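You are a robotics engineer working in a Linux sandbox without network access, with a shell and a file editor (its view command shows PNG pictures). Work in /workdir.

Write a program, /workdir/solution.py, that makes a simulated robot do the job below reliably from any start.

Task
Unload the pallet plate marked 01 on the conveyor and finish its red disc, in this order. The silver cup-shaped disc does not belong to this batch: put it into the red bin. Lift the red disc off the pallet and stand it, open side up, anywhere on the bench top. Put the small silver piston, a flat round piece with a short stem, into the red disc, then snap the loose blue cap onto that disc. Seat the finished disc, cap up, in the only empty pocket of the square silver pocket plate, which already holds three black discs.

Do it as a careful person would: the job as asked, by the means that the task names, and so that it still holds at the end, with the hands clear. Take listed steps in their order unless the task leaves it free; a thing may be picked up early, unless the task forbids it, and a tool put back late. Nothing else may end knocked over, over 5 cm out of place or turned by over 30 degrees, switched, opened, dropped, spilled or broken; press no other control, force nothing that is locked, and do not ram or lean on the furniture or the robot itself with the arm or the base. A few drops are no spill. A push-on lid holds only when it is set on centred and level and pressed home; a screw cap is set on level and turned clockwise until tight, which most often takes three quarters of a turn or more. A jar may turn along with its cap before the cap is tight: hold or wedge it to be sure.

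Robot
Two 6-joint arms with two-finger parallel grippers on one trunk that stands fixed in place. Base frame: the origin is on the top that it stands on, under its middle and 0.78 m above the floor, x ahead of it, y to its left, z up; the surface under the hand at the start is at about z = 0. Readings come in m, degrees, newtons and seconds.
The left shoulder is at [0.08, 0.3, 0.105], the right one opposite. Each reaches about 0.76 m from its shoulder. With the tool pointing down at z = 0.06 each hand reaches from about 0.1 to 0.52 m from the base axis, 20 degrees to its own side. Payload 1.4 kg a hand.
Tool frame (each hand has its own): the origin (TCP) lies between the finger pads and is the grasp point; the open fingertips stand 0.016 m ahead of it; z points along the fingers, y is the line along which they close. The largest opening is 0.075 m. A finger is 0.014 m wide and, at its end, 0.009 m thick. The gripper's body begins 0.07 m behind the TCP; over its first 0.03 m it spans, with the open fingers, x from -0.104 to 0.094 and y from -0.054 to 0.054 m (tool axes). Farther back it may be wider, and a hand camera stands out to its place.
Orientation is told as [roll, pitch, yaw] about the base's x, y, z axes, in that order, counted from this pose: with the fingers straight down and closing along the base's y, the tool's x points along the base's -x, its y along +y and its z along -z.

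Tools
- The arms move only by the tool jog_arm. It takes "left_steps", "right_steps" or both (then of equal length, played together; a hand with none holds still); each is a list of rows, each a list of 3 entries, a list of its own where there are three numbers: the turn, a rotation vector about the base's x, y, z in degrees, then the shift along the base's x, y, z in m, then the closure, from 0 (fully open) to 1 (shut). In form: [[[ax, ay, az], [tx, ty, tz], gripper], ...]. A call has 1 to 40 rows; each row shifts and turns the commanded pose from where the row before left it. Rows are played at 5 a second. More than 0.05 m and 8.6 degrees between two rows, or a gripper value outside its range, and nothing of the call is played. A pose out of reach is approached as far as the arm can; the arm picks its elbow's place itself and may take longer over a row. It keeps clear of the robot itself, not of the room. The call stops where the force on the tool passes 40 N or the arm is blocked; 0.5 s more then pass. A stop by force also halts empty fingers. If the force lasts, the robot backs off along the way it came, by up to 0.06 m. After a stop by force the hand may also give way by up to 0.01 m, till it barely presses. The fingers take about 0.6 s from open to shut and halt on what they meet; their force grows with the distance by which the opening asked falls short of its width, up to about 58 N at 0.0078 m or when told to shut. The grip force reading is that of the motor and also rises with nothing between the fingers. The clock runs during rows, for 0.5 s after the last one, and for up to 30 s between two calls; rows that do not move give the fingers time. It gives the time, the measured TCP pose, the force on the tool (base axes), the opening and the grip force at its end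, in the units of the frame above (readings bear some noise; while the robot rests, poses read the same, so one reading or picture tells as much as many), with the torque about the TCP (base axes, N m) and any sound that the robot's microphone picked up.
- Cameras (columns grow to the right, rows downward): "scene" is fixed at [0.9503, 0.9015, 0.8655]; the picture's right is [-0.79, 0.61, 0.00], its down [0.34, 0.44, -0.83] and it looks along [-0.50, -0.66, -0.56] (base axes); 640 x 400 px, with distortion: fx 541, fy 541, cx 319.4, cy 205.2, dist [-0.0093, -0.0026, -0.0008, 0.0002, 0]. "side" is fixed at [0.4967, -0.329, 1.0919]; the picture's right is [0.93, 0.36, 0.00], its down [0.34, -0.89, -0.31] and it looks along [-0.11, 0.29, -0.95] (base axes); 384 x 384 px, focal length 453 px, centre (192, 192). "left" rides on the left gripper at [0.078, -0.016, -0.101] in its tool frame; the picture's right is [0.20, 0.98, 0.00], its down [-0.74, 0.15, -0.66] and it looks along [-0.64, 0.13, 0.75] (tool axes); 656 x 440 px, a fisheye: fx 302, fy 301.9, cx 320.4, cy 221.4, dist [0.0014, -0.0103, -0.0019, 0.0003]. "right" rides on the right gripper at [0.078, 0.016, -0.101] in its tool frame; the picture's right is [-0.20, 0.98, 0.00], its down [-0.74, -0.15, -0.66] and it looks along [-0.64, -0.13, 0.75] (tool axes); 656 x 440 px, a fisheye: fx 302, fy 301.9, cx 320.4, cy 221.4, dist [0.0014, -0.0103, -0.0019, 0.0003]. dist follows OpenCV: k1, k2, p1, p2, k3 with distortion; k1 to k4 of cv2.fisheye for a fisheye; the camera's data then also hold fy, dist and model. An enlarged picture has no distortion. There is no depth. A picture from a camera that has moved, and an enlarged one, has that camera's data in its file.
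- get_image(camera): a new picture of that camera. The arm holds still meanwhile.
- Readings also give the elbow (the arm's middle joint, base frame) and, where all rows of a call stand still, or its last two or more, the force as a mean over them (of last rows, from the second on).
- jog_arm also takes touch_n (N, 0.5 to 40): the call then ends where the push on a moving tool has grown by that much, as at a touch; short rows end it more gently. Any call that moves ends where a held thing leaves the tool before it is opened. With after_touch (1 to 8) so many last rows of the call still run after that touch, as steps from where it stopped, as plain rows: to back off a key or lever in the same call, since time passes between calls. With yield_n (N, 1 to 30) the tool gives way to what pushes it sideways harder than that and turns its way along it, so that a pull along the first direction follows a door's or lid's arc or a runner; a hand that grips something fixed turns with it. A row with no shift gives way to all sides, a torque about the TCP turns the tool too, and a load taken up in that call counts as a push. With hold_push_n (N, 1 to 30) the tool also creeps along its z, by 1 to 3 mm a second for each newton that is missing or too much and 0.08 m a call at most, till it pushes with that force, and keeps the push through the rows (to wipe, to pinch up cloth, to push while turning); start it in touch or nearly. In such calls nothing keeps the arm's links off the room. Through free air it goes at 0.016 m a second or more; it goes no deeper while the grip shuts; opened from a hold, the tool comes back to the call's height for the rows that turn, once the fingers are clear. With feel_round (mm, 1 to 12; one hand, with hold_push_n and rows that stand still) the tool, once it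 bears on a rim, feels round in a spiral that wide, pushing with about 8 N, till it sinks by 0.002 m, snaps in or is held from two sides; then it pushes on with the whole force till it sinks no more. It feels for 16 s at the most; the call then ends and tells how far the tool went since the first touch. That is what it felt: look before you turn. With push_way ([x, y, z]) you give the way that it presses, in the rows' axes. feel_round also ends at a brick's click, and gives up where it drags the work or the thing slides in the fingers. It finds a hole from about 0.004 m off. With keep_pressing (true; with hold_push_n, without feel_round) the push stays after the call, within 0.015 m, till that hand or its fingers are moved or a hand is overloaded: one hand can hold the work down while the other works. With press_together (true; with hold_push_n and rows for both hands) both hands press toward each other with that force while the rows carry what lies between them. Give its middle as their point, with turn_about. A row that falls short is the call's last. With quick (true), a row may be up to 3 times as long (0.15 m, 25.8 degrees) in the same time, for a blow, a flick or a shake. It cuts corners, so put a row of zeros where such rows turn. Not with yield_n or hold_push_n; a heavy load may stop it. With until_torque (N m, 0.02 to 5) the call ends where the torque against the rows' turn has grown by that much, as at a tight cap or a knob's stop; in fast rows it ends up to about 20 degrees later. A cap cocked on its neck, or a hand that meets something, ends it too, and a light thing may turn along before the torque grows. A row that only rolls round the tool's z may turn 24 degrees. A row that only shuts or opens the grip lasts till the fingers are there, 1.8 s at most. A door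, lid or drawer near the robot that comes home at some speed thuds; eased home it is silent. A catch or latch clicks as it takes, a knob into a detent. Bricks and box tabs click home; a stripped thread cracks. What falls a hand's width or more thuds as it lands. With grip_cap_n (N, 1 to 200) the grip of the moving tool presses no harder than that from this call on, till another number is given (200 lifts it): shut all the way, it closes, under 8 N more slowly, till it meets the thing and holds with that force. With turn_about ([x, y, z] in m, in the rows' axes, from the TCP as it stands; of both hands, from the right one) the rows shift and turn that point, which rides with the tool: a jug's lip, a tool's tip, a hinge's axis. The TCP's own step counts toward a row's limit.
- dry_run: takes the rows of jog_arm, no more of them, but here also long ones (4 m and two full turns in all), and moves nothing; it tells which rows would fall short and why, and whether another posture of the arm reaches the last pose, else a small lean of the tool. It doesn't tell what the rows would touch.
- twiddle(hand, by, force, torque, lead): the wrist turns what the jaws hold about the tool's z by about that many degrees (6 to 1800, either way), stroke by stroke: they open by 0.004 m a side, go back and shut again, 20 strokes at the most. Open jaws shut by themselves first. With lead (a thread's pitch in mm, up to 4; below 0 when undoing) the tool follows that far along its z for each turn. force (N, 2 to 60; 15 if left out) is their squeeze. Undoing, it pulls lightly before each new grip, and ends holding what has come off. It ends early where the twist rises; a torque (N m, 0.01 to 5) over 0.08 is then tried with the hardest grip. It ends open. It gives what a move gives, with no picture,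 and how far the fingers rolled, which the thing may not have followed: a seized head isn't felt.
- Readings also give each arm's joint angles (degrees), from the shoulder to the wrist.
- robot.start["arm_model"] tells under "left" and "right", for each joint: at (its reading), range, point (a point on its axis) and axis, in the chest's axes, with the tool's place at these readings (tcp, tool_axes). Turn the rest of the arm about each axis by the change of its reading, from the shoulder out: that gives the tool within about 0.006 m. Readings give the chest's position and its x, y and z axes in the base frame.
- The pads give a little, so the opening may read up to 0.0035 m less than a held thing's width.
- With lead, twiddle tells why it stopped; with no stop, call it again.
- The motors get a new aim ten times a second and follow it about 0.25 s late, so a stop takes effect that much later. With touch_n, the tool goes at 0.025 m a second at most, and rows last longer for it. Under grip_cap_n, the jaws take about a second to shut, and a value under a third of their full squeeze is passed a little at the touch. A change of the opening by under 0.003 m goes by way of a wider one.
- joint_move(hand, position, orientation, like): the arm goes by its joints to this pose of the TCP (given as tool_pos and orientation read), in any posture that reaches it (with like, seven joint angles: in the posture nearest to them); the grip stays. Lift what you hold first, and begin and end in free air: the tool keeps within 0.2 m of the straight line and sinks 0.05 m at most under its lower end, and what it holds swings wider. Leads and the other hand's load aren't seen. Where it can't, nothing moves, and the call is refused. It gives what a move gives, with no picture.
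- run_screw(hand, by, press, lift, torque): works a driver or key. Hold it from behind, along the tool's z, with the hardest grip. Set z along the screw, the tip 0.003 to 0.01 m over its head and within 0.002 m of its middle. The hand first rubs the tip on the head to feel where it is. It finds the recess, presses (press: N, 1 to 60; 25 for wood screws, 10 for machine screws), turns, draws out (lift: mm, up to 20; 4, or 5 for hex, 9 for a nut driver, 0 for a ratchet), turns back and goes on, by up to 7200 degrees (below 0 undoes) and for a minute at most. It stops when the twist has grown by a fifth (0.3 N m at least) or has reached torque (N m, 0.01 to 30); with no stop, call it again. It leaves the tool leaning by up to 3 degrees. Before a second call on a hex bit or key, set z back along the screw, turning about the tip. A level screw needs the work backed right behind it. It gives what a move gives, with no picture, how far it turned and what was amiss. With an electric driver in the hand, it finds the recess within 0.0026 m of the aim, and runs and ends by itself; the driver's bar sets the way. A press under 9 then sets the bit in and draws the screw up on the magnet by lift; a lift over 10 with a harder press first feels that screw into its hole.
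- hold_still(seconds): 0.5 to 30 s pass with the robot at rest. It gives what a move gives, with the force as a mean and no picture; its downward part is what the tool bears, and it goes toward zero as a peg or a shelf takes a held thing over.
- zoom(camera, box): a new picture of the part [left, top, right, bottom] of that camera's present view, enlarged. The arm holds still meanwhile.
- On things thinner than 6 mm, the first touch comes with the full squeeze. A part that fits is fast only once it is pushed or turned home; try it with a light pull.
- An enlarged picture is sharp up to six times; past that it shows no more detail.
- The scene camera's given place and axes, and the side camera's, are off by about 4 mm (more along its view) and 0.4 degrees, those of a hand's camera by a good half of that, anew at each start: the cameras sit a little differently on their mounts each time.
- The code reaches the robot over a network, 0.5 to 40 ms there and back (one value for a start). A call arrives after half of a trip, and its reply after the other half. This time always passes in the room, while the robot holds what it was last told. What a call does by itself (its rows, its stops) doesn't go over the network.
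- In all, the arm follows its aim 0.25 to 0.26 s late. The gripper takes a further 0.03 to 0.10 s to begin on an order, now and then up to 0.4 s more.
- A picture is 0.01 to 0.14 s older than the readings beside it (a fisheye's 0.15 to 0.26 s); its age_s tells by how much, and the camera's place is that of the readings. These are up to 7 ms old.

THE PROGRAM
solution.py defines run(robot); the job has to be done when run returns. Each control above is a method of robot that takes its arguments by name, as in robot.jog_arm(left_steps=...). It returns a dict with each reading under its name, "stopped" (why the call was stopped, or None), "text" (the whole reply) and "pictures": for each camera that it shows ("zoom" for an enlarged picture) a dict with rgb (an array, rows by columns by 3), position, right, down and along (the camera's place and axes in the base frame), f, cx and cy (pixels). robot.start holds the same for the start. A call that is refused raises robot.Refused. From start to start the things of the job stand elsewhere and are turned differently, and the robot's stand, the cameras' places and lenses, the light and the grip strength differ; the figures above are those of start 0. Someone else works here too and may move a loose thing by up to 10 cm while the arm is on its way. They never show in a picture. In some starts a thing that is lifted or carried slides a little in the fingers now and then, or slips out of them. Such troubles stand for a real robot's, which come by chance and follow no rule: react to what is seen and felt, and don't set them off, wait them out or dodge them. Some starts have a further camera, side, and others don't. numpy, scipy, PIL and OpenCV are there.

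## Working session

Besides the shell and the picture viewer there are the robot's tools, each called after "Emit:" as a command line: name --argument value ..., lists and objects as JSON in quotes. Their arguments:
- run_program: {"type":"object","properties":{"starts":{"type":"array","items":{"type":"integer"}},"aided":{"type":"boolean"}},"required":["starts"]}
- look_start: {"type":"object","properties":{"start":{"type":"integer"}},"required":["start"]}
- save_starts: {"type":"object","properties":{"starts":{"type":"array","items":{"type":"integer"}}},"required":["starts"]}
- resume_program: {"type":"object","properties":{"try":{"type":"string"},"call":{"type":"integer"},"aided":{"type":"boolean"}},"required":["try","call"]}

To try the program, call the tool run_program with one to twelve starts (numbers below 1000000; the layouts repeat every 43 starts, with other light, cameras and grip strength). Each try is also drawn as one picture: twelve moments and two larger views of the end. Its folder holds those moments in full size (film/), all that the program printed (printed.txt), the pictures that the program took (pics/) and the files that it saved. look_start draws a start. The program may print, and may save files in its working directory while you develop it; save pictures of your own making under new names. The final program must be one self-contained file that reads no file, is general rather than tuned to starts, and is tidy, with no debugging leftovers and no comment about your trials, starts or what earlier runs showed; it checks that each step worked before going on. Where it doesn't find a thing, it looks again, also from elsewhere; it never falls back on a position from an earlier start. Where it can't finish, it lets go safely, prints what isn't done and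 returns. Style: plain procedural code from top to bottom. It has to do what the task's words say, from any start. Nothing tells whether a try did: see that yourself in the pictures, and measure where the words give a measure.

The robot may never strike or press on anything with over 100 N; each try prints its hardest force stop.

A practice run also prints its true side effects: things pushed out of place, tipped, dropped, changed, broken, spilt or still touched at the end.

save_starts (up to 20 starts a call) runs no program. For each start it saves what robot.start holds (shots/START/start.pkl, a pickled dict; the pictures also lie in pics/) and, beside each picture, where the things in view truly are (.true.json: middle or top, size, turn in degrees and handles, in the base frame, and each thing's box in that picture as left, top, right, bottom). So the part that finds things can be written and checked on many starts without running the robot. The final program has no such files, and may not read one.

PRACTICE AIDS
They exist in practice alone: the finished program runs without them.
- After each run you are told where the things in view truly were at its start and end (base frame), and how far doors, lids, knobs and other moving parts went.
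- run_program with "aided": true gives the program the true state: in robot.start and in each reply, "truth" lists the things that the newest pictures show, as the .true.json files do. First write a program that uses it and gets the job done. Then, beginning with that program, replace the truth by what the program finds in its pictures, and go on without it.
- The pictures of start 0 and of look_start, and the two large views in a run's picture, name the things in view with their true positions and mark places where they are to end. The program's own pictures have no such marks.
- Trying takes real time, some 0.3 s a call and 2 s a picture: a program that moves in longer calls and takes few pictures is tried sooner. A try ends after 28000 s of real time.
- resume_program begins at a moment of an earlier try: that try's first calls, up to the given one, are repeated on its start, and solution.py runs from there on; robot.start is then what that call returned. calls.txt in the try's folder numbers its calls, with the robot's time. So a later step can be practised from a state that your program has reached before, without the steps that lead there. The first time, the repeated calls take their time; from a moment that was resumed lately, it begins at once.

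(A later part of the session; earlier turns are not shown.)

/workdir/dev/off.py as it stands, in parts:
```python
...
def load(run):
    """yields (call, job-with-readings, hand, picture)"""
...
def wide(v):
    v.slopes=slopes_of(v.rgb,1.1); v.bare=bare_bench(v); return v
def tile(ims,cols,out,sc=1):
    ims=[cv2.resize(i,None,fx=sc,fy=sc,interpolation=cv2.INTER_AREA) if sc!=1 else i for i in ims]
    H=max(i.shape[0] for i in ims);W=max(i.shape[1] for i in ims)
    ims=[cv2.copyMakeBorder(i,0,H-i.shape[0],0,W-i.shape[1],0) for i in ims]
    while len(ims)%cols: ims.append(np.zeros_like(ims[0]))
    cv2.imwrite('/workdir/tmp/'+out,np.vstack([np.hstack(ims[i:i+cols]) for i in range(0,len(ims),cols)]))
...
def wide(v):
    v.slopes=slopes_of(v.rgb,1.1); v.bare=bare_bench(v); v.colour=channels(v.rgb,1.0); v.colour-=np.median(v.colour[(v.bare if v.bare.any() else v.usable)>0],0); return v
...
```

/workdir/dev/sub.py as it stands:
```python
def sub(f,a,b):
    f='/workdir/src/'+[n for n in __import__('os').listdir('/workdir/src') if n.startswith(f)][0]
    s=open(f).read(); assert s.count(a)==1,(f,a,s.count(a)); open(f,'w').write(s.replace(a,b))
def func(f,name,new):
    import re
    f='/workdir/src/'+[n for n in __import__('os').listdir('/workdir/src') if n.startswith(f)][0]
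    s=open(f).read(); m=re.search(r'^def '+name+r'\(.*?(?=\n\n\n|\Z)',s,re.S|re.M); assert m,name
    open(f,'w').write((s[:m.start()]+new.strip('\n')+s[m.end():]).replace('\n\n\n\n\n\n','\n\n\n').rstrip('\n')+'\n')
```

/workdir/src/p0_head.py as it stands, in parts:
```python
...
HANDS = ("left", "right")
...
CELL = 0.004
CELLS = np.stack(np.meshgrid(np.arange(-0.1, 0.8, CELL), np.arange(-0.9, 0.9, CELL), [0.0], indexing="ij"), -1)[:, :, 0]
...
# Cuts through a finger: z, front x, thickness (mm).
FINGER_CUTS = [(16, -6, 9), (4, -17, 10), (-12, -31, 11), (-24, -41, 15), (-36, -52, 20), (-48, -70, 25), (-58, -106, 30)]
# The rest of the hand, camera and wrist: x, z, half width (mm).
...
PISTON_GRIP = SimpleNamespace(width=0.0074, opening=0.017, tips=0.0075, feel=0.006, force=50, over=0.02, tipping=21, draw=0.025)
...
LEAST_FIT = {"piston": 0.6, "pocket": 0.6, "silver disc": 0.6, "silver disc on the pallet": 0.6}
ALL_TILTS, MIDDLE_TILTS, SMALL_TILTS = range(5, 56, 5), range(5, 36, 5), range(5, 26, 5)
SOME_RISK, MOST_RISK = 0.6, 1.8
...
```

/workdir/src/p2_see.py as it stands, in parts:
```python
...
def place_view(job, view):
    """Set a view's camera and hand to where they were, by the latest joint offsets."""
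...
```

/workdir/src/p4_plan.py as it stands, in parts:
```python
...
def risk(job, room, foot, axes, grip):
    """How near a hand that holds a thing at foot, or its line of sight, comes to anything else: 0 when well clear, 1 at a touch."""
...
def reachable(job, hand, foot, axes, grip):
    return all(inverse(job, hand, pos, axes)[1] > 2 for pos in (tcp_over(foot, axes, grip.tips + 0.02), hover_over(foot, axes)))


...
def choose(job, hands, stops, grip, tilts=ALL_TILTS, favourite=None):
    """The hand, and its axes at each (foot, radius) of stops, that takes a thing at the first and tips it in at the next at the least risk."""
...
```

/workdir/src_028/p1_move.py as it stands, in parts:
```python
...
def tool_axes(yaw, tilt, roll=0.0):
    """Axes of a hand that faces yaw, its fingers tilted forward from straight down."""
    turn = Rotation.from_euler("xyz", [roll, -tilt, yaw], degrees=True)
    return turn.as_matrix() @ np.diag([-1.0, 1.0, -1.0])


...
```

Emit:
run_program --starts '[3,46,31,74]' --aided true

```text
start 3: the program ran to its end; ended at 90 s after 71 calls; force stops 0; side effects: none; picture: runs/036_start3/film.png
truly, at the start (base frame, m): disc middle [0.564, -0.165, 0.161], turned 0.0 degrees; rejects bin middle [0.567, -0.34, 0.025], turned 0.0 degrees; disc middle [0.564, -0.039, 0.161], turned 0.0 degrees; work bench top [0.225, 0.25, 0.0], turned 0.0 degrees; piston middle [0.414, 0.201, 0.008], turned 81.0 degrees; silver plate second pocket top [0.544, -0.027, 0.008], turned 0.0 degrees; conveyor start button middle [0.432, 0.288, 0.06], slid to -0.0 (shut 0.0, open 0.004); belt speed dial middle [0.441, 0.335, 0.064], turned to 0.0 degrees (shut -45.0, open 45.0); conveyor stop button middle [0.432, 0.249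, 0.06], slid to -0.0 (shut 0.0, open 0.004); emergency stop middle [0.49, 0.249, 0.081], slid to 0.0 (shut 0.0, open 0.008); destination switch middle [0.443, 0.403, 0.064], turned to -45.0 degrees (shut -45.0, open 45.0); cap middle [0.447, -0.22, 0.004], turned 0.0 degrees; main switch middle [0.496, 0.403, 0.064], turned to 90.0 degrees (shut 0.0, open 90.0); disc tray middle [0.265, 0.4, 0.008], turned 0.0 degrees; pallet gate middle [0.471, 0.5, 0.135], slid to 0.0 (shut 0.0, open 0.024); disc middle [0.544, -0.093, 0.019], turned 0.0 degrees
truly, at the end (base frame, m): disc middle [0.564, -0.165, 0.161], turned 0.0 degrees; rejects bin middle [0.567, -0.34, 0.025], turned 0.0 degrees; disc middle [0.564, -0.039, 0.161], turned 0.0 degrees; work bench top [0.225, 0.25, 0.0], turned 0.0 degrees; piston middle [0.414, 0.201, 0.008], turned 81.0 degrees; silver plate second pocket top [0.544, -0.027, 0.008], turned 0.0 degrees; conveyor stop button middle [0.432, 0.249, 0.06], slid to -0.0 (shut 0.0, open 0.004); emergency stop middle [0.49, 0.249, 0.081], slid to 0.0 (shut 0.0, open 0.008); conveyor start button middle [0.432, 0.288, 0.06], slid to -0.0 (shut 0.0, open 0.004); belt speed dial middle [0.441, 0.335, 0.064], turned to 0.0 degrees (shut -45.0, open 45.0); disc tray middle [0.265, 0.4, 0.008], turned 0.0 degrees; destination switch middle [0.443, 0.403, 0.064], turned to -45.0 degrees (shut -45.0, open 45.0); pallet gate middle [0.471, 0.5, 0.135], slid to 0.0 (shut 0.0, open 0.024); cap middle [0.61, -0.027, 0.031], turned 0.0 degrees; measure button middle [0.336, 0.61, 0.027], slid to -0.0 (shut 0.0, open 0.004); disc middle [0.61, -0.027, 0.019], turned 0.0 degrees
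truly, parts that move: conveyor start button slides from 0 (shut) to 4 (open) mm: -0 at the start, -0 to -0 on the way, -0 at the end; belt speed dial turns from -45 (shut) to 45 (open) degrees: 0 at the start, 0 to 0 on the way, 0 at the end; conveyor stop button slides from 0 (shut) to 4 (open) mm: -0 at the start, -0 to -0 on the way, -0 at the end; emergency stop slides from 0 (shut) to 8 (open) mm: 0 at the start, 0 to 0 on the way, 0 at the end; destination switch turns from -45 (shut) to 45 (open) degrees: -45 at the start, -45 to -45 on the way, -45 at the end; main switch turns from 0 (shut) to 90 (open) degrees: 90 at the start, 90 to 90 on the way, 90 at the end; pallet gate slides from 0 (shut) to 24 (open) mm: 0 at the start, 0 to 0 on the way, 0 at the end; measure button slides from 0 (shut) to 4 (open) mm: -0 at the start, -0 to -0 on the way, -0 at the end

start 46: the program ran to its end; ended at 97 s after 76 calls; force stops 0; side effects: none; picture: runs/036_start46/film.png
truly, at the start (base frame, m): disc middle [0.564, -0.165, 0.161], turned 0.0 degrees; rejects bin middle [0.567, -0.34, 0.025], turned 0.0 degrees; disc middle [0.564, -0.039, 0.161], turned 0.0 degrees; work bench top [0.225, 0.25, 0.0], turned 0.0 degrees; piston middle [0.414, 0.201, 0.008], turned 81.0 degrees; silver plate second pocket top [0.544, -0.027, 0.008], turned 0.0 degrees; conveyor start button middle [0.432, 0.288, 0.06], slid to -0.0 (shut 0.0, open 0.004); belt speed dial middle [0.441, 0.335, 0.064], turned to 0.0 degrees (shut -45.0, open 45.0); conveyor stop button middle [0.432, 0.249, 0.06], slid to -0.0 (shut 0.0, open 0.004); emergency stop middle [0.49, 0.249, 0.081], slid to 0.0 (shut 0.0, open 0.008); destination switch middle [0.443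, 0.403, 0.064], turned to -45.0 degrees (shut -45.0, open 45.0); cap middle [0.447, -0.22, 0.004], turned 0.0 degrees; main switch middle [0.496, 0.403, 0.064], turned to 90.0 degrees (shut 0.0, open 90.0); disc tray middle [0.265, 0.4, 0.008], turned 0.0 degrees; pallet gate middle [0.471, 0.5, 0.135], slid to 0.0 (shut 0.0, open 0.024); disc middle [0.544, -0.093, 0.019], turned 0.0 degrees
truly, at the end (base frame, m): disc middle [0.564, -0.165, 0.161], turned 0.0 degrees; rejects bin middle [0.567, -0.34, 0.025], turned 0.0 degrees; disc middle [0.564, -0.039, 0.161], turned 0.0 degrees; work bench top [0.225, 0.25, 0.0], turned 0.0 degrees; piston middle [0.414, 0.201, 0.008], turned 81.0 degrees; silver plate second pocket top [0.544, -0.027, 0.008], turned 0.0 degrees; conveyor stop button middle [0.432, 0.249, 0.06], slid to -0.0 (shut 0.0, open 0.004); emergency stop middle [0.49, 0.249, 0.081], slid to 0.0 (shut 0.0, open 0.008); conveyor start button middle [0.432, 0.288, 0.06], slid to -0.0 (shut 0.0, open 0.004); belt speed dial middle [0.441, 0.335, 0.064], turned to 0.0 degrees (shut -45.0, open 45.0); disc tray middle [0.265, 0.4, 0.008], turned 0.0 degrees; cap middle [0.61, -0.027, 0.031], turned 0.0 degrees; destination switch middle [0.443, 0.403, 0.064], turned to -45.0 degrees (shut -45.0, open 45.0); disc middle [0.61, -0.027, 0.019], turned 0.0 degrees; pallet gate middle [0.471, 0.5, 0.135], slid to 0.0 (shut 0.0, open 0.024); measure button middle [0.336, 0.61, 0.027], slid to -0.0 (shut 0.0, open 0.004)
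truly, parts that move: conveyor start button slides from 0 (shut) to 4 (open) mm: -0 at the start, -0 to -0 on the way, -0 at the end; belt speed dial turns from -45 (shut) to 45 (open) degrees: 0 at the start, 0 to 0 on the way, 0 at the end; conveyor stop button slides from 0 (shut) to 4 (open) mm: -0 at the start, -0 to -0 on the way, -0 at the end; emergency stop slides from 0 (shut) to 8 (open) mm: 0 at the start, 0 to 0 on the way, 0 at the end; destination switch turns from -45 (shut) to 45 (open) degrees: -45 at the start, -45 to -45 on the way, -45 at the end; main switch turns from 0 (shut) to 90 (open) degrees: 90 at the start, 90 to 90 on the way, 90 at the end; pallet gate slides from 0 (shut) to 24 (open) mm: 0 at the start, 0 to 0 on the way, 0 at the end; measure button slides from 0 (shut) to 4 (open) mm: -0 at the start, -0 to -0 on the way, -0 at the end

start 31: the program ran to its end; ended at 73 s after 57 calls; force stops 0; side effects: none; picture: runs/036_start31/film.png
truly, at the start (base frame, m): disc middle [0.564, -0.065, 0.161], turned 0.0 degrees; rejects bin middle [0.359, -0.246, 0.025], turned 118.0 degrees; disc middle [0.564, 0.061, 0.161], turned 0.0 degrees; work bench top [0.225, 0.35, 0.0], turned 0.0 degrees; piston middle [0.392, 0.299, 0.008], turned -96.0 degrees; silver plate second pocket top [0.347, 0.205, 0.008], turned 0.0 degrees; conveyor stop button middle [0.432, 0.349, 0.06], slid to -0.0 (shut 0.0, open 0.004); emergency stop middle [0.49, 0.349, 0.081], slid to 0.0 (shut 0.0, open 0.008); conveyor start button middle [0.432, 0.388, 0.06], slid to -0.0 (shut 0.0, open 0.004); cap middle [0.413, 0.205, 0.031], turned 0.0 degrees; disc middle [0.413, 0.205, 0.019], turned 0.0 degrees; belt speed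 dial middle [0.441, 0.435, 0.064], turned to 0.0 degrees (shut -45.0, open 45.0); pocket plate middle [0.38, 0.172, 0.008], turned 0.0 degrees; disc middle [0.413, 0.139, 0.019], turned 0.0 degrees; disc middle [0.347, 0.139, 0.019], turned 0.0 degrees; destination switch middle [0.443, 0.503, 0.064], turned to -45.0 degrees (shut -45.0, open 45.0)
truly, at the end (base frame, m): disc middle [0.564, -0.065, 0.161], turned 0.0 degrees; rejects bin middle [0.359, -0.246, 0.025], turned 118.0 degrees; disc middle [0.564, 0.061, 0.161], turned 0.0 degrees; work bench top [0.225, 0.35, 0.0], turned 0.0 degrees; piston middle [0.392, 0.299, 0.008], turned -96.0 degrees; silver plate second pocket top [0.347, 0.205, 0.008], turned 0.0 degrees; conveyor stop button middle [0.432, 0.349, 0.06], slid to -0.0 (shut 0.0, open 0.004); conveyor start button middle [0.432, 0.388, 0.06], slid to -0.0 (shut 0.0, open 0.004); emergency stop middle [0.49, 0.349, 0.081], slid to 0.0 (shut 0.0, open 0.008); cap middle [0.413, 0.205, 0.031], turned 0.0 degrees; disc middle [0.413, 0.205, 0.019], turned 0.0 degrees; belt speed dial middle [0.441, 0.435, 0.064], turned to 0.0 degrees (shut -45.0, open 45.0); pocket plate middle [0.38, 0.172, 0.008], turned 0.0 degrees; disc middle [0.413, 0.139, 0.019], turned 0.0 degrees; disc middle [0.347, 0.139, 0.019], turned 0.0 degrees; destination switch middle [0.443, 0.503, 0.064], turned to -45.0 degrees (shut -45.0, open 45.0)
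truly, parts that move: conveyor stop button slides from 0 (shut) to 4 (open) mm: -0 at the start, -0 to -0 on the way, -0 at the end; emergency stop slides from 0 (shut) to 8 (open) mm: 0 at the start, 0 to 0 on the way, 0 at the end; conveyor start button slides from 0 (shut) to 4 (open) mm: -0 at the start, -0 to -0 on the way, -0 at the end; belt speed dial turns from -45 (shut) to 45 (open) degrees: 0 at the start, 0 to 0 on the way, 0 at the end; destination switch turns from -45 (shut) to 45 (open) degrees: -45 at the start, -45 to -45 on the way, -45 at the end

start 74: the program ran to its end; ended at 73 s after 57 calls; force stops 0; side effects: piston is still touched; picture: runs/036_start74/film.png
truly, at the start (base frame, m): disc middle [0.564, -0.065, 0.161], turned 0.0 degrees; rejects bin middle [0.359, -0.246, 0.025], turned 118.0 degrees; disc middle [0.564, 0.061, 0.161], turned 0.0 degrees; work bench top [0.225, 0.35, 0.0], turned 0.0 degrees; piston middle [0.392, 0.299, 0.008], turned -96.0 degrees; silver plate second pocket top [0.347, 0.205, 0.008], turned 0.0 degrees; conveyor stop button middle [0.432, 0.349, 0.06], slid to -0.0 (shut 0.0, open 0.004); emergency stop middle [0.49, 0.349, 0.081], slid to 0.0 (shut 0.0, open 0.008); conveyor start button middle [0.432, 0.388, 0.06], slid to -0.0 (shut 0.0, open 0.004); cap middle [0.413, 0.205, 0.031], turned 0.0 degrees; disc middle [0.413, 0.205, 0.019], turned 0.0 degrees; belt speed dial middle [0.441, 0.435, 0.064], turned to 0.0 degrees (shut -45.0, open 45.0); pocket plate middle [0.38, 0.172, 0.008], turned 0.0 degrees; disc middle [0.413, 0.139, 0.019], turned 0.0 degrees; disc middle [0.347, 0.139, 0.019], turned 0.0 degrees; destination switch middle [0.443, 0.503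, 0.064], turned to -45.0 degrees (shut -45.0, open 45.0)
truly, at the end (base frame, m): disc middle [0.564, -0.065, 0.161], turned 0.0 degrees; rejects bin middle [0.359, -0.246, 0.025], turned 118.0 degrees; disc middle [0.564, 0.061, 0.161], turned 0.0 degrees; work bench top [0.225, 0.35, 0.0], turned 0.0 degrees; piston middle [0.392, 0.297, 0.088], turned -100.0 degrees; silver plate second pocket top [0.347, 0.205, 0.008], turned 0.0 degrees; conveyor stop button middle [0.432, 0.349, 0.06], slid to -0.0 (shut 0.0, open 0.004); conveyor start button middle [0.432, 0.388, 0.06], slid to -0.0 (shut 0.0, open 0.004); emergency stop middle [0.49, 0.349, 0.081], slid to 0.0 (shut 0.0, open 0.008); cap middle [0.413, 0.205, 0.031], turned 0.0 degrees; disc middle [0.413, 0.205, 0.019], turned 0.0 degrees; belt speed dial middle [0.441, 0.435, 0.064], turned to 0.0 degrees (shut -45.0, open 45.0); pocket plate middle [0.38, 0.172, 0.008], turned 0.0 degrees; disc middle [0.413, 0.139, 0.019], turned 0.0 degrees; disc middle [0.347, 0.139, 0.019], turned 0.0 degrees; destination switch middle [0.443, 0.503, 0.064], turned to -45.0 degrees (shut -45.0, open 45.0)
truly, parts that move: conveyor stop button slides from 0 (shut) to 4 (open) mm: -0 at the start, -0 to -0 on the way, -0 at the end; emergency stop slides from 0 (shut) to 8 (open) mm: 0 at the start, 0 to 0 on the way, 0 at the end; conveyor start button slides from 0 (shut) to 4 (open) mm: -0 at the start, -0 to -0 on the way, -0 at the end; belt speed dial turns from -45 (shut) to 45 (open) degrees: 0 at the start, 0 to 0 on the way, 0 at the end; destination switch turns from -45 (shut) to 45 (open) degrees: -45 at the start, -45 to -45 on the way, -45 at the end
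```

```bash
cd /workdir; for s in 3 46 31 74; do echo == $s; sed -n '/=====/,$p' runs/036_start$s/out.txt | grep -v -- '->' | grep -v confirm | sed 's/the force on the tool changed by as much as was asked.*/touch/' | cut -c1-130; done
```

```text
== 3
16 ===== insert
17 plan right 40 [0] 0.3 0.15 
20    fit r piston 0.92 [410.1, 204.4, 2.3] ax [0.4, -0.5] d [-2.9, -4.4, 2.3] err [-4, 3, 2] 0
21 plan right 45 [15] 0.777 0.597 
21 rel [-165.1, 301.9, 0.2]
24    fit r piston 0.852 [409.4, 204.2, 0.4] ax [-0.0, -0.7] d [-1.9, -0.5, 0.2] err [-5, 3, 0] 0
31       # stopped in row 5 (right hand): touch
32       # stopped in row 8 (right hand): touch
33       # stopped in row 8 (right hand): touch
33 touch at 22.657
33 BUMP piston
35 ===== insert
36 plan right 40 [-15] 0.386 0.236 
39    fit r piston 0.841 [411.8, 203.5, 0.3] ax [0.5, -1.1] d [-2.8, 0.1, 0.3] err [-2, 3, 0] 0
40 plan right 40 [-15] 1.007 0.857 
40 rel [-164.5, 300.5, 0.1]
43    fit r piston 0.83 [413.1, 202.3, 0.3] ax [0.4, -1.0] d [1.3, -1.0, 0.2] err [-1, 1, 0] 0
47       # stopped in row 3 (right hand): touch
47 BUMP piston
49 ===== insert
50 plan right 50 [45] 0.646 0.436 
53    fit r piston 0.943 [413.8, 203.1, 0.2] ax [-0.3, -0.1] d [1.8, 8.4, 0.2] err [0, 2, 0] 0
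54 plan right 50 [45] 1.281 1.071 
54 rel [-162.3, 300.3, 0.0]
57    fit r piston 0.955 [411.6, 205.8, -0.5] ax [-0.1, 0.2] d [-2.3, 2.8, -0.5] err [-2, 5, 0] 0
61    fit r piston 0.784 [409.8, 203.9, 0.4] ax [-0.2, -0.3] d [-1.8, -2.0, 0.5] err [-4, 3, 0] 0
67       # stopped in row 2 (right hand): touch
68       # stopped in row 2 (right hand): touch
69       # stopped in row 5 (right hand): touch
69 touch at 13.96
69 BUMP piston
71 real 180.635 cpu 18.423
== 46
16 ===== insert
17 plan right 40 [15] 0.327 0.177 
20    fit r piston 0.932 [408.0, 201.5, 3.1] ax [0.4, -0.2] d [-2.3, -6.1, 3.1] err [-6, 1, 3] 0
21 plan right 40 [15] 0.763 0.613 
21 rel [-162.5, 302.3, 0.3]
24    fit r piston 0.92 [410.0, 201.6, 0.7] ax [0.3, -0.0] d [0.2, -0.2, 0.5] err [-4, 1, 1] 0
32    fit r piston 0.852 [410.2, 200.2, 1.1] ax [0.1, -0.3] d [0.2, -1.4, 1.0] err [-4, -1, 1] 0
39       # stopped in row 3 (right hand): touch
40       # stopped in row 4 (right hand): touch
41       # stopped in row 8 (right hand): touch
41 touch at 19.591
41 BUMP piston
43 ===== insert
44 plan right 45 [-15] 0.485 0.305 
47    fit r piston 0.909 [410.1, 201.2, 1.3] ax [0.3, -0.6] d [-3.0, -2.2, 1.3] err [-4, 0, 1] 0
48 plan right 45 [-15] 1.047 0.867 
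48 rel [-163.2, 301.0, 0.2]
51    fit r piston 0.898 [409.6, 199.1, -1.1] ax [0.7, -0.6] d [0.6, -1.4, -1.3] err [-4, -2, -1] 0
54       # stopped in row 5 (right hand): touch
54 BUMP piston
56 ===== insert
57 plan right 45 [45] 0.614 0.434 
60    fit r piston 0.261 [493.5, 191.4, 40.5] ax [5.7, 11.1] d [-40.7, -78.1, 40.5] err [79, -10, 41] 0
61    fit r piston 0.909 [416.0, 201.5, 0.6] ax [-0.2, 0.5] d [6.1, 2.4, 0.7] err [2, 1, 1] 0
62 plan right 50 [45] 1.005 0.795 
62 rel [-156.0, 302.0, 0.1]
65    fit r piston 0.943 [411.1, 201.0, -2.1] ax [0.0, 0.6] d [-5.2, -0.3, -2.2] err [-3, 0, -2] 0
70    fit r piston 0.83 [410.4, 199.5, -0.5] ax [-0.1, 0.1] d [-0.7, -2.0, -0.2] err [-4, -2, 0] 0
72       # stopped in row 9 (right hand): touch
73       # stopped in row 7 (right hand): touch
74       # stopped in row 9 (right hand): touch
74 touch at 12.927
74 BUMP piston
76 real 189.328 cpu 20.392
== 31
16 ===== insert
17 plan left 30 [15] 0.288 0.198 
20    fit l piston 0.875 [397.0, 309.1, -0.4] ax [1.1, -0.2] d [-0.7, 1.3, -0.4] err [5, 10, 0] 0
21 plan left 40 [30] 0.76 0.61 
21 rel [-177.9, 298.1, -0.1]
24    fit l piston 0.909 [398.0, 310.2, -0.1] ax [0.6, -0.1] d [0.6, 1.2, 0.0] err [6, 11, 0] 0
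27    fit l piston 0.864 [398.2, 309.5, -0.2] ax [0.4, -0.3] d [0.0, -0.7, -0.2] err [6, 11, 0] 0
28       # stopped in row 3 (left hand): touch
28 BUMP piston
30 ===== insert
31 plan left 30 [-15] 0.288 0.198 
34    fit l piston 0.886 [397.3, 307.5, 0.6] ax [1.8, -1.0] d [-2.0, 0.9, 0.6] err [5, 8, 1] 0
35 plan left 35 [0] 0.84 0.72 
35 rel [-178.0, 296.7, 0.2]
38    fit l piston 0.818 [398.3, 307.2, -0.4] ax [1.2, -0.7] d [1.1, -0.4, -0.6] err [6, 8, 0] 0
41       # stopped in row 5 (left hand): touch
41 BUMP piston
43 ===== insert
44 plan left 25 [105] 0.558 0.498 
47    fit l piston 0.966 [392.4, 310.2, 0.4] ax [-0.2, 0.2] d [-1.6, 0.2, 0.4] err [0, 11, 0] 0
48 plan left 25 [75] 1.162 1.102 
48 rel [-182.5, 299.1, 0.1]
51    fit l piston 0.966 [396.4, 308.8, -0.6] ax [-0.0, -0.0] d [3.6, -1.3, -0.7] err [4, 10, -1] 0
54    fit l piston 0.932 [396.2, 310.2, -0.7] ax [0.0, 0.0] d [-0.5, 1.3, -0.5] err [4, 11, -1] 0
55       # stopped in row 3 (left hand): touch
55 BUMP piston
57 real 162.296 cpu 18.936
== 74
18 ===== insert
19 plan left 30 [0] 0.235 0.145 
22    fit l piston 0.795 [390.8, 305.7, 1.1] ax [1.9, -0.2] d [-1.2, 1.6, 1.1] err [-1, 7, 1] 0
23 plan left 45 [15] 1.065 0.885 
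23 rel [-181.9, 293.9, 0.2]
26    fit l piston 0.886 [392.4, 306.6, -1.5] ax [0.9, -0.1] d [1.8, 0.8, -1.7] err [0, 8, -1] 0
31    fit l piston 0.886 [393.7, 304.6, -0.2] ax [0.4, -0.1] d [-0.6, -2.1, 0.1] err [2, 6, 0] 0
32       # stopped in row 3 (left hand): touch
32 BUMP piston
34 ===== insert
35 plan left 30 [-15] 0.331 0.241 
38    fit l piston 0.864 [392.2, 306.5, 1.1] ax [1.8, -0.9] d [-1.8, 1.4, 1.1] err [0, 8, 1] 0
39 plan left 5 [-90] 1.473 1.413 
39 rel [-180.1, 295.0, 0.3]
42    fit l piston 0.83 [393.7, 308.8, -3.5] ax [-0.0, -0.0] d [1.2, 2.0, -3.9] err [2, 10, -4] 0
46    fit l piston 0.821 [390.4, 308.7, 1.6] ax [-0.0, -1.2] d [0.6, -1.5, 2.3] err [-2, 10, 2] 0
49       # stopped in row 19 (left hand): touch
49 touch at -0.63
54 gripped piston 0.006 [1.2, 0.0, 24.0]
56 TAKEN
57    TRUE [('piston', [0.392, 0.297, 0.088], 0)]
57 real 162.972 cpu 16.562
```

```bash
cd /workdir; cat > tmp/t.py <<'EOF'
import pickle,numpy as np
for run,calls in (('036_start31',[26,28,40,41,53,55]),('036_start74',[30,32]),('036_start3',[29,30,31,32,33,46,47,66,67,68,69]),('036_start46',[38,39,40,41,53,54,71,72,73,74])):
    L,EX=pickle.load(open(f'runs/{run}/log.pkl','rb'))
    for c in calls:
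        n,k,r=L[c]
        if n!='jog_arm': print(run,c,n); continue
        h='left' if 'left_steps' in k else 'right'
        print(run[4:],c,h[0],len(k[h+'_steps']),np.round(np.array(r[h+'_tool_pos'])*1e3).astype(int),r[h+'_orientation'],'F',r[h+'_force'],'T',r[h+'_ft_torque'],r[h+'_gripper_width'],'STOP' if r['stopped'] else '')
EOF
python tmp/t.py
```

```text
start31 26 l 5 [390 300  43] [-2.5, -38.4, 32.4] F [-2.7, -2.2, 10.2] T [0.14, -0.13, 0.11] 0.0171 
start31 28 l 3 [389 301  43] [-1.7, -38.8, 32.0] F [-1.9, -0.2, 5.3] T [0.1, 0.06, -0.01] 0.017 STOP
start31 40 l 2 [390 300  78] [-2.7, -34.4, 2.3] F [-1.9, -0.4, 0.7] T [0.03, 0.05, 0.02] 0.017 
start31 41 l 5 [389 299  52] [-2.6, -34.7, 2.1] F [-1.8, -0.4, 1.2] T [0.06, 0.02, -0.02] 0.017 STOP
start31 53 l 5 [392 298  45] [-0.2, -22.6, 77.3] F [0.4, -2.9, 11.2] T [0.25, -0.21, -0.01] 0.0169 
start31 55 l 3 [392 298  45] [-0.5, -22.8, 77.2] F [-3.3, -1.3, 2.5] T [0.15, -0.02, 0.02] 0.0171 STOP
start74 30 l 5 [384 297  45] [-2.5, -43.9, 16.3] F [0.2, 0.8, 2.6] T [0.03, 0.02, 0.01] 0.0167 
start74 32 l 3 [384 297  39] [-2.6, -44.1, 16.7] F [-1.6, 0.0, 0.0] T [0.09, -0.04, 0.03] 0.0167 STOP
start3 29 r 2 [406 205  53] [1.4, -48.3, 69.7] F [-5.0, -15.8, 17.1] T [0.53, 0.18, 0.22] 0.0169 
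start3 30 r 2 [406 205  53] [1.7, -48.1, 69.7] F [-3.5, -12.1, 19.3] T [0.42, 0.25, 0.19] 0.0169 
start3 31 r 23 [407 205  57] [2.1, -48.7, 69.6] F [-0.3, -2.4, 5.6] T [0.05, 0.12, 0.06] 0.0172 STOP
start3 32 r 27 [407 205  58] [2.2, -48.8, 69.5] F [-3.1, -5.8, -0.3] T [0.06, -0.02, 0.0] 0.0172 STOP
start3 33 r 27 [407 205  58] [1.8, -48.4, 69.6] F [-3.9, -5.5, -0.5] T [0.09, 0.0, 0.04] 0.0172 STOP
start3 46 r 2 [405 204  88] [2.9, -41.0, 38.6] F [4.6, 6.6, 1.7] T [0.0, 0.07, 0.01] 0.0172 
start3 47 r 4 [406 204  78] [3.2, -41.7, 38.6] F [-5.6, -8.9, -1.4] T [0.03, 0.0, 0.01] 0.0172 STOP
start3 66 r 2 [411 203  51] [-1.0, -52.7, 101.1] F [-0.9, -1.3, 2.2] T [0.07, 0.04, 0.04] 0.0172 
start3 67 r 23 [411 202  54] [-0.6, -52.5, 101.0] F [-6.0, -5.1, -1.4] T [0.05, -0.01, 0.01] 0.0172 STOP
start3 68 r 25 [410 201  50] [-0.2, -52.2, 100.4] F [6.4, 4.9, 1.5] T [0.03, 0.04, 0.04] 0.0172 STOP
start3 69 r 22 [410 201  50] [-0.3, -52.3, 100.4] F [5.8, 3.3, 3.1] T [0.01, 0.03, 0.0] 0.0172 STOP
start46 38 r 2 [405 203  54] [2.5, -43.2, 69.6] F [-6.7, -11.2, 10.5] T [0.32, 0.04, 0.13] 0.0171 
start46 39 r 23 [404 203  57] [3.0, -43.5, 69.4] F [-4.0, -5.7, 0.3] T [0.01, 0.0, 0.0] 0.017 STOP
start46 40 r 25 [404 203  57] [2.9, -43.5, 69.5] F [-2.8, -4.8, -0.8] T [0.02, 0.01, 0.0] 0.017 STOP
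start46 41 r 26 [404 203  58] [3.4, -43.7, 69.5] F [-4.5, -6.7, -0.6] T [0.02, 0.04, 0.01] 0.017 STOP
start46 53 r 2 [403 204  96] [4.7, -47.1, 37.6] F [-3.4, -5.2, -1.7] T [0.02, 0.0, -0.03] 0.017 
start46 54 r 5 [401 203  76] [4.3, -47.1, 37.8] F [-3.4, -5.5, -0.6] T [-0.01, 0.0, -0.01] 0.017 STOP
start46 71 r 2 [411 199  50] [-0.1, -52.7, 100.3] F [6.3, 6.1, 0.7] T [-0.04, 0.0, -0.02] 0.017 
start46 72 r 23 [409 200  49] [0.1, -53.6, 100.7] F [5.4, 3.2, 2.0] T [0.01, 0.06, 0.01] 0.017 STOP
start46 73 r 21 [410 200  49] [-0.4, -53.3, 101.1] F [-3.6, -4.0, -0.8] T [0.01, 0.03, 0.02] 0.017 STOP
start46 74 r 21 [412 201  49] [-0.6, -53.8, 101.4] F [1.3, -0.7, 1.6] T [0.13, -0.01, 0.03] 0.0168 STOP
```

```bash
cd /workdir; cat > dev/t12.py <<'EOF'
exec(open('dev/off.py').read())
class R:
    def dry_run(s,**k): return {'text':''}
def make_way(*a): pass
def say(*a): print(*[round(float(x),2) if isinstance(x,float) else x for x in a])
ims=[]
for run in sys.argv[1:]:
    job,V,L,EX=load('runs/'+run); job.robot=R()
    call,_,e=[x for x in EX if x[1]=='room'][0]
    for l in open('runs/'+run+'/out.txt'):
        if 'fit l' in l: h='left'
        if 'fit r' in l: h='right'
        if 'offset' in l and int(l.split()[0])<=call: job.offset[h][:]=eval(l.split('offset')[1])
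    job.pallet=e['pallet']; foot=e['foot']; room=e['room']
    job.views=[place_view(job,wide(v)) for v in V if v.fisheye is not None and v.call<=call]
    print(run); print('   ',' '.join('%4d'%y for y in range(-135,121,15)))
    for tilt in (-15,-10,-5,5,15,25,35,45,55):
        print('%3d'%tilt,' '.join(('%3.1f'%min(9,risk(job,room,foot,tool_axes(yaw,tilt),PISTON_GRIP)))+' lrb'[sum(k*reachable(job,h,foot,tool_axes(yaw,tilt),PISTON_GRIP) for k,h in zip((1,2),HANDS))] for yaw in range(-135,121,15)))
    choose(job,HANDS,[(foot,.021)],PISTON_GRIP)
    i,j=np.rint((foot-CELLS[0,0])[:2]/CELL).astype(int)
    im=(room[i-30:i+31,j-30:j+31]>0).astype(np.uint8)*200; im[30,30]=0; ims.append(cv2.cvtColor(cv2.resize(im[::-1,::-1],None,fx=5,fy=5,interpolation=0),cv2.COLOR_GRAY2BGR))
tile(ims,4,'a.png')
EOF
cat > tmp/e.py <<'EOF'
exec(open('/workdir/dev/sub.py').read())
sub('p0','[(16, -6, 9), (4, -17, 10), (-12, -31, 11), (-24, -41, 15), (-36, -52, 20), (-48, -70, 25), (-58, -106, 30)]','[(16, -8, 9), (4, -24, 10), (-12, -38, 11), (-24, -48, 15), (-36, -59, 20), (-48, -75, 25), (-58, -106, 30)]')
sub('p0','range(5, 56, 5), range(5, 36, 5)','range(-10, 56, 5), range(5, 36, 5)')
EOF
python tmp/e.py; python dev/t12.py 036_start3 036_start46 036_start31 036_start74
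```

```text
036_start3
    -135 -120 -105  -90  -75  -60  -45  -30  -15    0   15   30   45   60   75   90  105  120
-15 1.0l 2.3l 2.1l 0.8l 2.2  2.7  2.9  4.0  6.2  6.6  9.0  9.0  9.0  9.0l 9.0l 9.0l 9.0l 5.3 
-10 2.5l 1.6l 2.2l 2.0l 2.3l 2.7  3.1  3.8  4.8  6.0  9.0  9.0  9.0l 9.0l 9.0l 9.0l 9.0l 5.1 
 -5 2.9l 3.0l 2.3l 2.0l 2.3l 3.0l 3.2l 3.9  4.6  5.9  9.0l 9.0l 9.0l 9.0l 9.0l 9.0l 8.7l 5.8 
  5 4.4l 3.8l 2.7l 3.1l 3.5l 4.0l 3.7l 3.4l 4.0l 5.6l 7.1l 8.1l 7.6l 7.6l 7.6l 6.0l 6.7  5.6 
 15 5.8  5.4l 4.8l 4.7l 4.9l 4.8l 4.1l 3.9l 4.1l 3.7l 4.5l 5.6l 4.2l 4.6l 5.5l 4.1l 3.9  4.4 
 25 7.3  7.2  6.7l 6.4l 6.2l 5.2l 4.9l 4.8l 3.6l 2.4l 3.1l 3.5l 2.6l 2.7l 3.4l 3.1  2.8  2.7 
 35 9.0  9.0  9.0l 9.0l 7.4l 6.3l 6.2l 4.7l 2.8l 2.3l 2.8l 2.5l 2.0l 1.2l 1.6l 2.0  2.4  1.6 
 45 9.0  9.0  9.0  9.0l 9.0l 8.1l 6.8l 3.5l 2.9l 2.3l 2.4b 2.1b 0.7b 0.6b 0.8r 1.0r 1.2  2.2 
 55 9.0  9.0  9.0  9.0  9.0l 9.0l 6.5l 4.7l 3.8l 3.1l 3.0b 1.6b 1.5b 1.4r 1.4r 1.7r 1.9r 2.0 
plan right 45 [0] 0.9 0.72 
036_start46
    -135 -120 -105  -90  -75  -60  -45  -30  -15    0   15   30   45   60   75   90  105  120
-15 2.3l 1.3l 1.2l 1.0l 2.3  2.7  2.9  4.0  6.1  7.6  9.0  9.0  9.0  9.0l 9.0l 9.0l 9.0l 6.2 
-10 2.9l 2.9l 1.3l 2.1l 2.3l 2.8  3.1  4.1  5.3  7.1  9.0  9.0  9.0l 9.0l 9.0l 9.0l 9.0l 6.0 
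 -5 3.1l 3.2l 1.4l 2.2l 2.4l 2.9l 3.4l 4.0  4.6  7.0  9.0l 9.0l 9.0l 9.0l 9.0l 8.8l 9.0l 6.0 
  5 4.2l 4.3l 3.0l 2.6l 3.4l 4.0l 3.6l 3.4l 4.0l 6.6l 7.1l 8.2l 7.6l 7.6l 8.2l 6.5l 6.9  6.1 
 15 5.9  5.5l 5.1l 4.3l 5.0l 4.8l 4.0l 4.0l 4.3l 4.2l 4.5l 5.6l 4.6l 4.6l 5.7l 4.6l 3.9  4.5 
 25 7.6  7.0  7.3l 6.5l 6.7l 5.3l 4.7l 4.9l 4.1l 2.8l 3.2l 3.9l 2.9l 2.7l 3.5l 3.5  2.8  2.7 
 35 9.0  9.0  9.0l 9.0l 7.6l 6.3l 6.3l 5.6l 3.9l 2.7l 2.8l 2.2l 1.5l 1.2l 1.6l 2.1  2.0  2.4 
 45 9.0  9.0  9.0  9.0l 9.0l 8.1l 7.3l 4.9l 3.8l 2.4l 1.9b 1.6b 0.8b 0.6b 0.8r 1.0r 1.3  2.4 
 55 9.0  9.0  9.0  9.0  9.0l 9.0l 8.2l 6.1l 4.7l 3.3l 3.2b 1.8b 1.6b 1.5r 1.4r 1.7r 1.9r 3.2 
plan right 50 [15] 0.86 0.65 
036_start31
    -135 -120 -105  -90  -75  -60  -45  -30  -15    0   15   30   45   60   75   90  105  120
-15 1.5  1.8l 1.8l 1.7l 1.8l 1.8l 1.2  2.4  3.6  5.5  7.1  9.0  9.0  7.9l 6.2l 3.7l 3.2l 3.2l
-10 0.8  1.0l 2.1l 0.7l 0.9l 1.0l 2.5l 2.1  2.7  4.9  7.2  8.4  7.5l 6.8l 4.7l 4.0l 3.1l 3.0l
 -5 1.1  1.7l 1.0l 1.3l 0.7l 1.7l 2.3l 1.9l 2.7l 4.8l 6.5l 7.7l 6.2l 5.9l 4.4l 4.3l 3.2l 2.7l
  5 2.8  1.0  0.6l 1.0l 1.5l 2.5l 2.2l 2.4l 3.6l 3.0l 4.2l 5.3l 3.8l 5.6l 3.8l 3.1l 2.9l 2.7l
 15 5.2  2.1  1.4l 1.9l 3.8l 2.2l 1.9l 3.0l 2.3l 2.0l 2.9l 3.4l 2.5l 3.0l 3.0l 2.3l 2.3l 2.5 
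 25 7.3  4.7  3.3l 4.8l 2.8l 2.5l 2.4l 2.3l 1.8l 1.3l 2.2l 2.2l 1.9l 2.2l 2.3l 1.9l 1.8l 2.1 
 35 9.0  9.0  7.9  5.6l 4.0l 3.0l 2.8l 2.6l 1.0l 1.2l 1.1l 1.0l 1.8l 1.3l 1.4l 1.4l 1.3  1.1 
 45 9.0  9.0  9.0  6.1  4.3l 2.6l 2.7l 1.8l 1.2l 1.1l 0.7l 0.8l 1.9l 3.0l 3.9l 6.2  1.2  0.8 
 55 9.0  9.0  9.0  7.6  6.7  4.2l 3.7l 2.8l 2.7l 1.6l 1.7l 2.8l 4.0l 5.0b 5.1b 6.2  4.9  3.0 
plan left 45 [15] 0.88 0.7 
036_start74
    -135 -120 -105  -90  -75  -60  -45  -30  -15    0   15   30   45   60   75   90  105  120
-15 2.4  3.5l 4.1l 4.1l 3.9l 3.1l 1.1  2.1  2.7  5.7  8.8  9.0  9.0  9.0l 9.0l 8.8l 4.3l 3.9l
-10 2.1  2.4l 2.6l 2.6l 2.6l 2.2l 2.1l 2.0  2.8  6.5  7.2  9.0  9.0l 9.0l 9.0l 8.7l 4.3l 3.5l
 -5 2.1  1.5l 1.7l 1.8l 1.7l 1.6l 2.2l 2.0l 2.8l 5.8l 5.9l 8.5l 9.0l 9.0l 7.6l 7.4l 4.3l 3.0l
  5 2.2  2.2l 0.8l 0.9l 1.2l 2.6l 2.2l 2.7l 3.2l 3.4l 4.0l 6.6l 5.6l 6.7l 5.4l 5.4l 4.2l 2.8l
 15 4.3  2.9  1.2l 1.5l 3.5l 3.5l 3.1l 2.9l 2.0l 2.0l 2.6l 3.7l 3.2l 4.1l 3.4l 3.0l 3.1l 2.8 
 25 7.8  3.7  3.1l 4.4l 4.6l 4.2l 3.6l 2.6l 1.8l 1.9l 2.0l 1.8l 2.1l 2.3l 2.2l 2.1l 2.1l 2.1 
 35 9.0  9.0  8.0  6.8l 5.6l 5.0l 2.9l 2.2l 1.9l 1.8l 1.1l 2.0l 2.4l 3.3l 3.4l 3.4l 2.9  2.4 
 45 9.0  9.0  9.0  9.0  6.4l 5.6l 3.0l 1.9l 1.8l 1.8l 1.8l 1.1l 4.1l 9.0l 9.0l 9.0  9.0  3.9 
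 55 9.0  9.0  9.0  9.0  9.0  6.4l 3.8l 2.8l 2.7l 2.7l 2.5l 3.2l 5.4b 9.0b 9.0r 9.0  9.0  5.3 
plan left 40 [15] 0.99 0.84 
```

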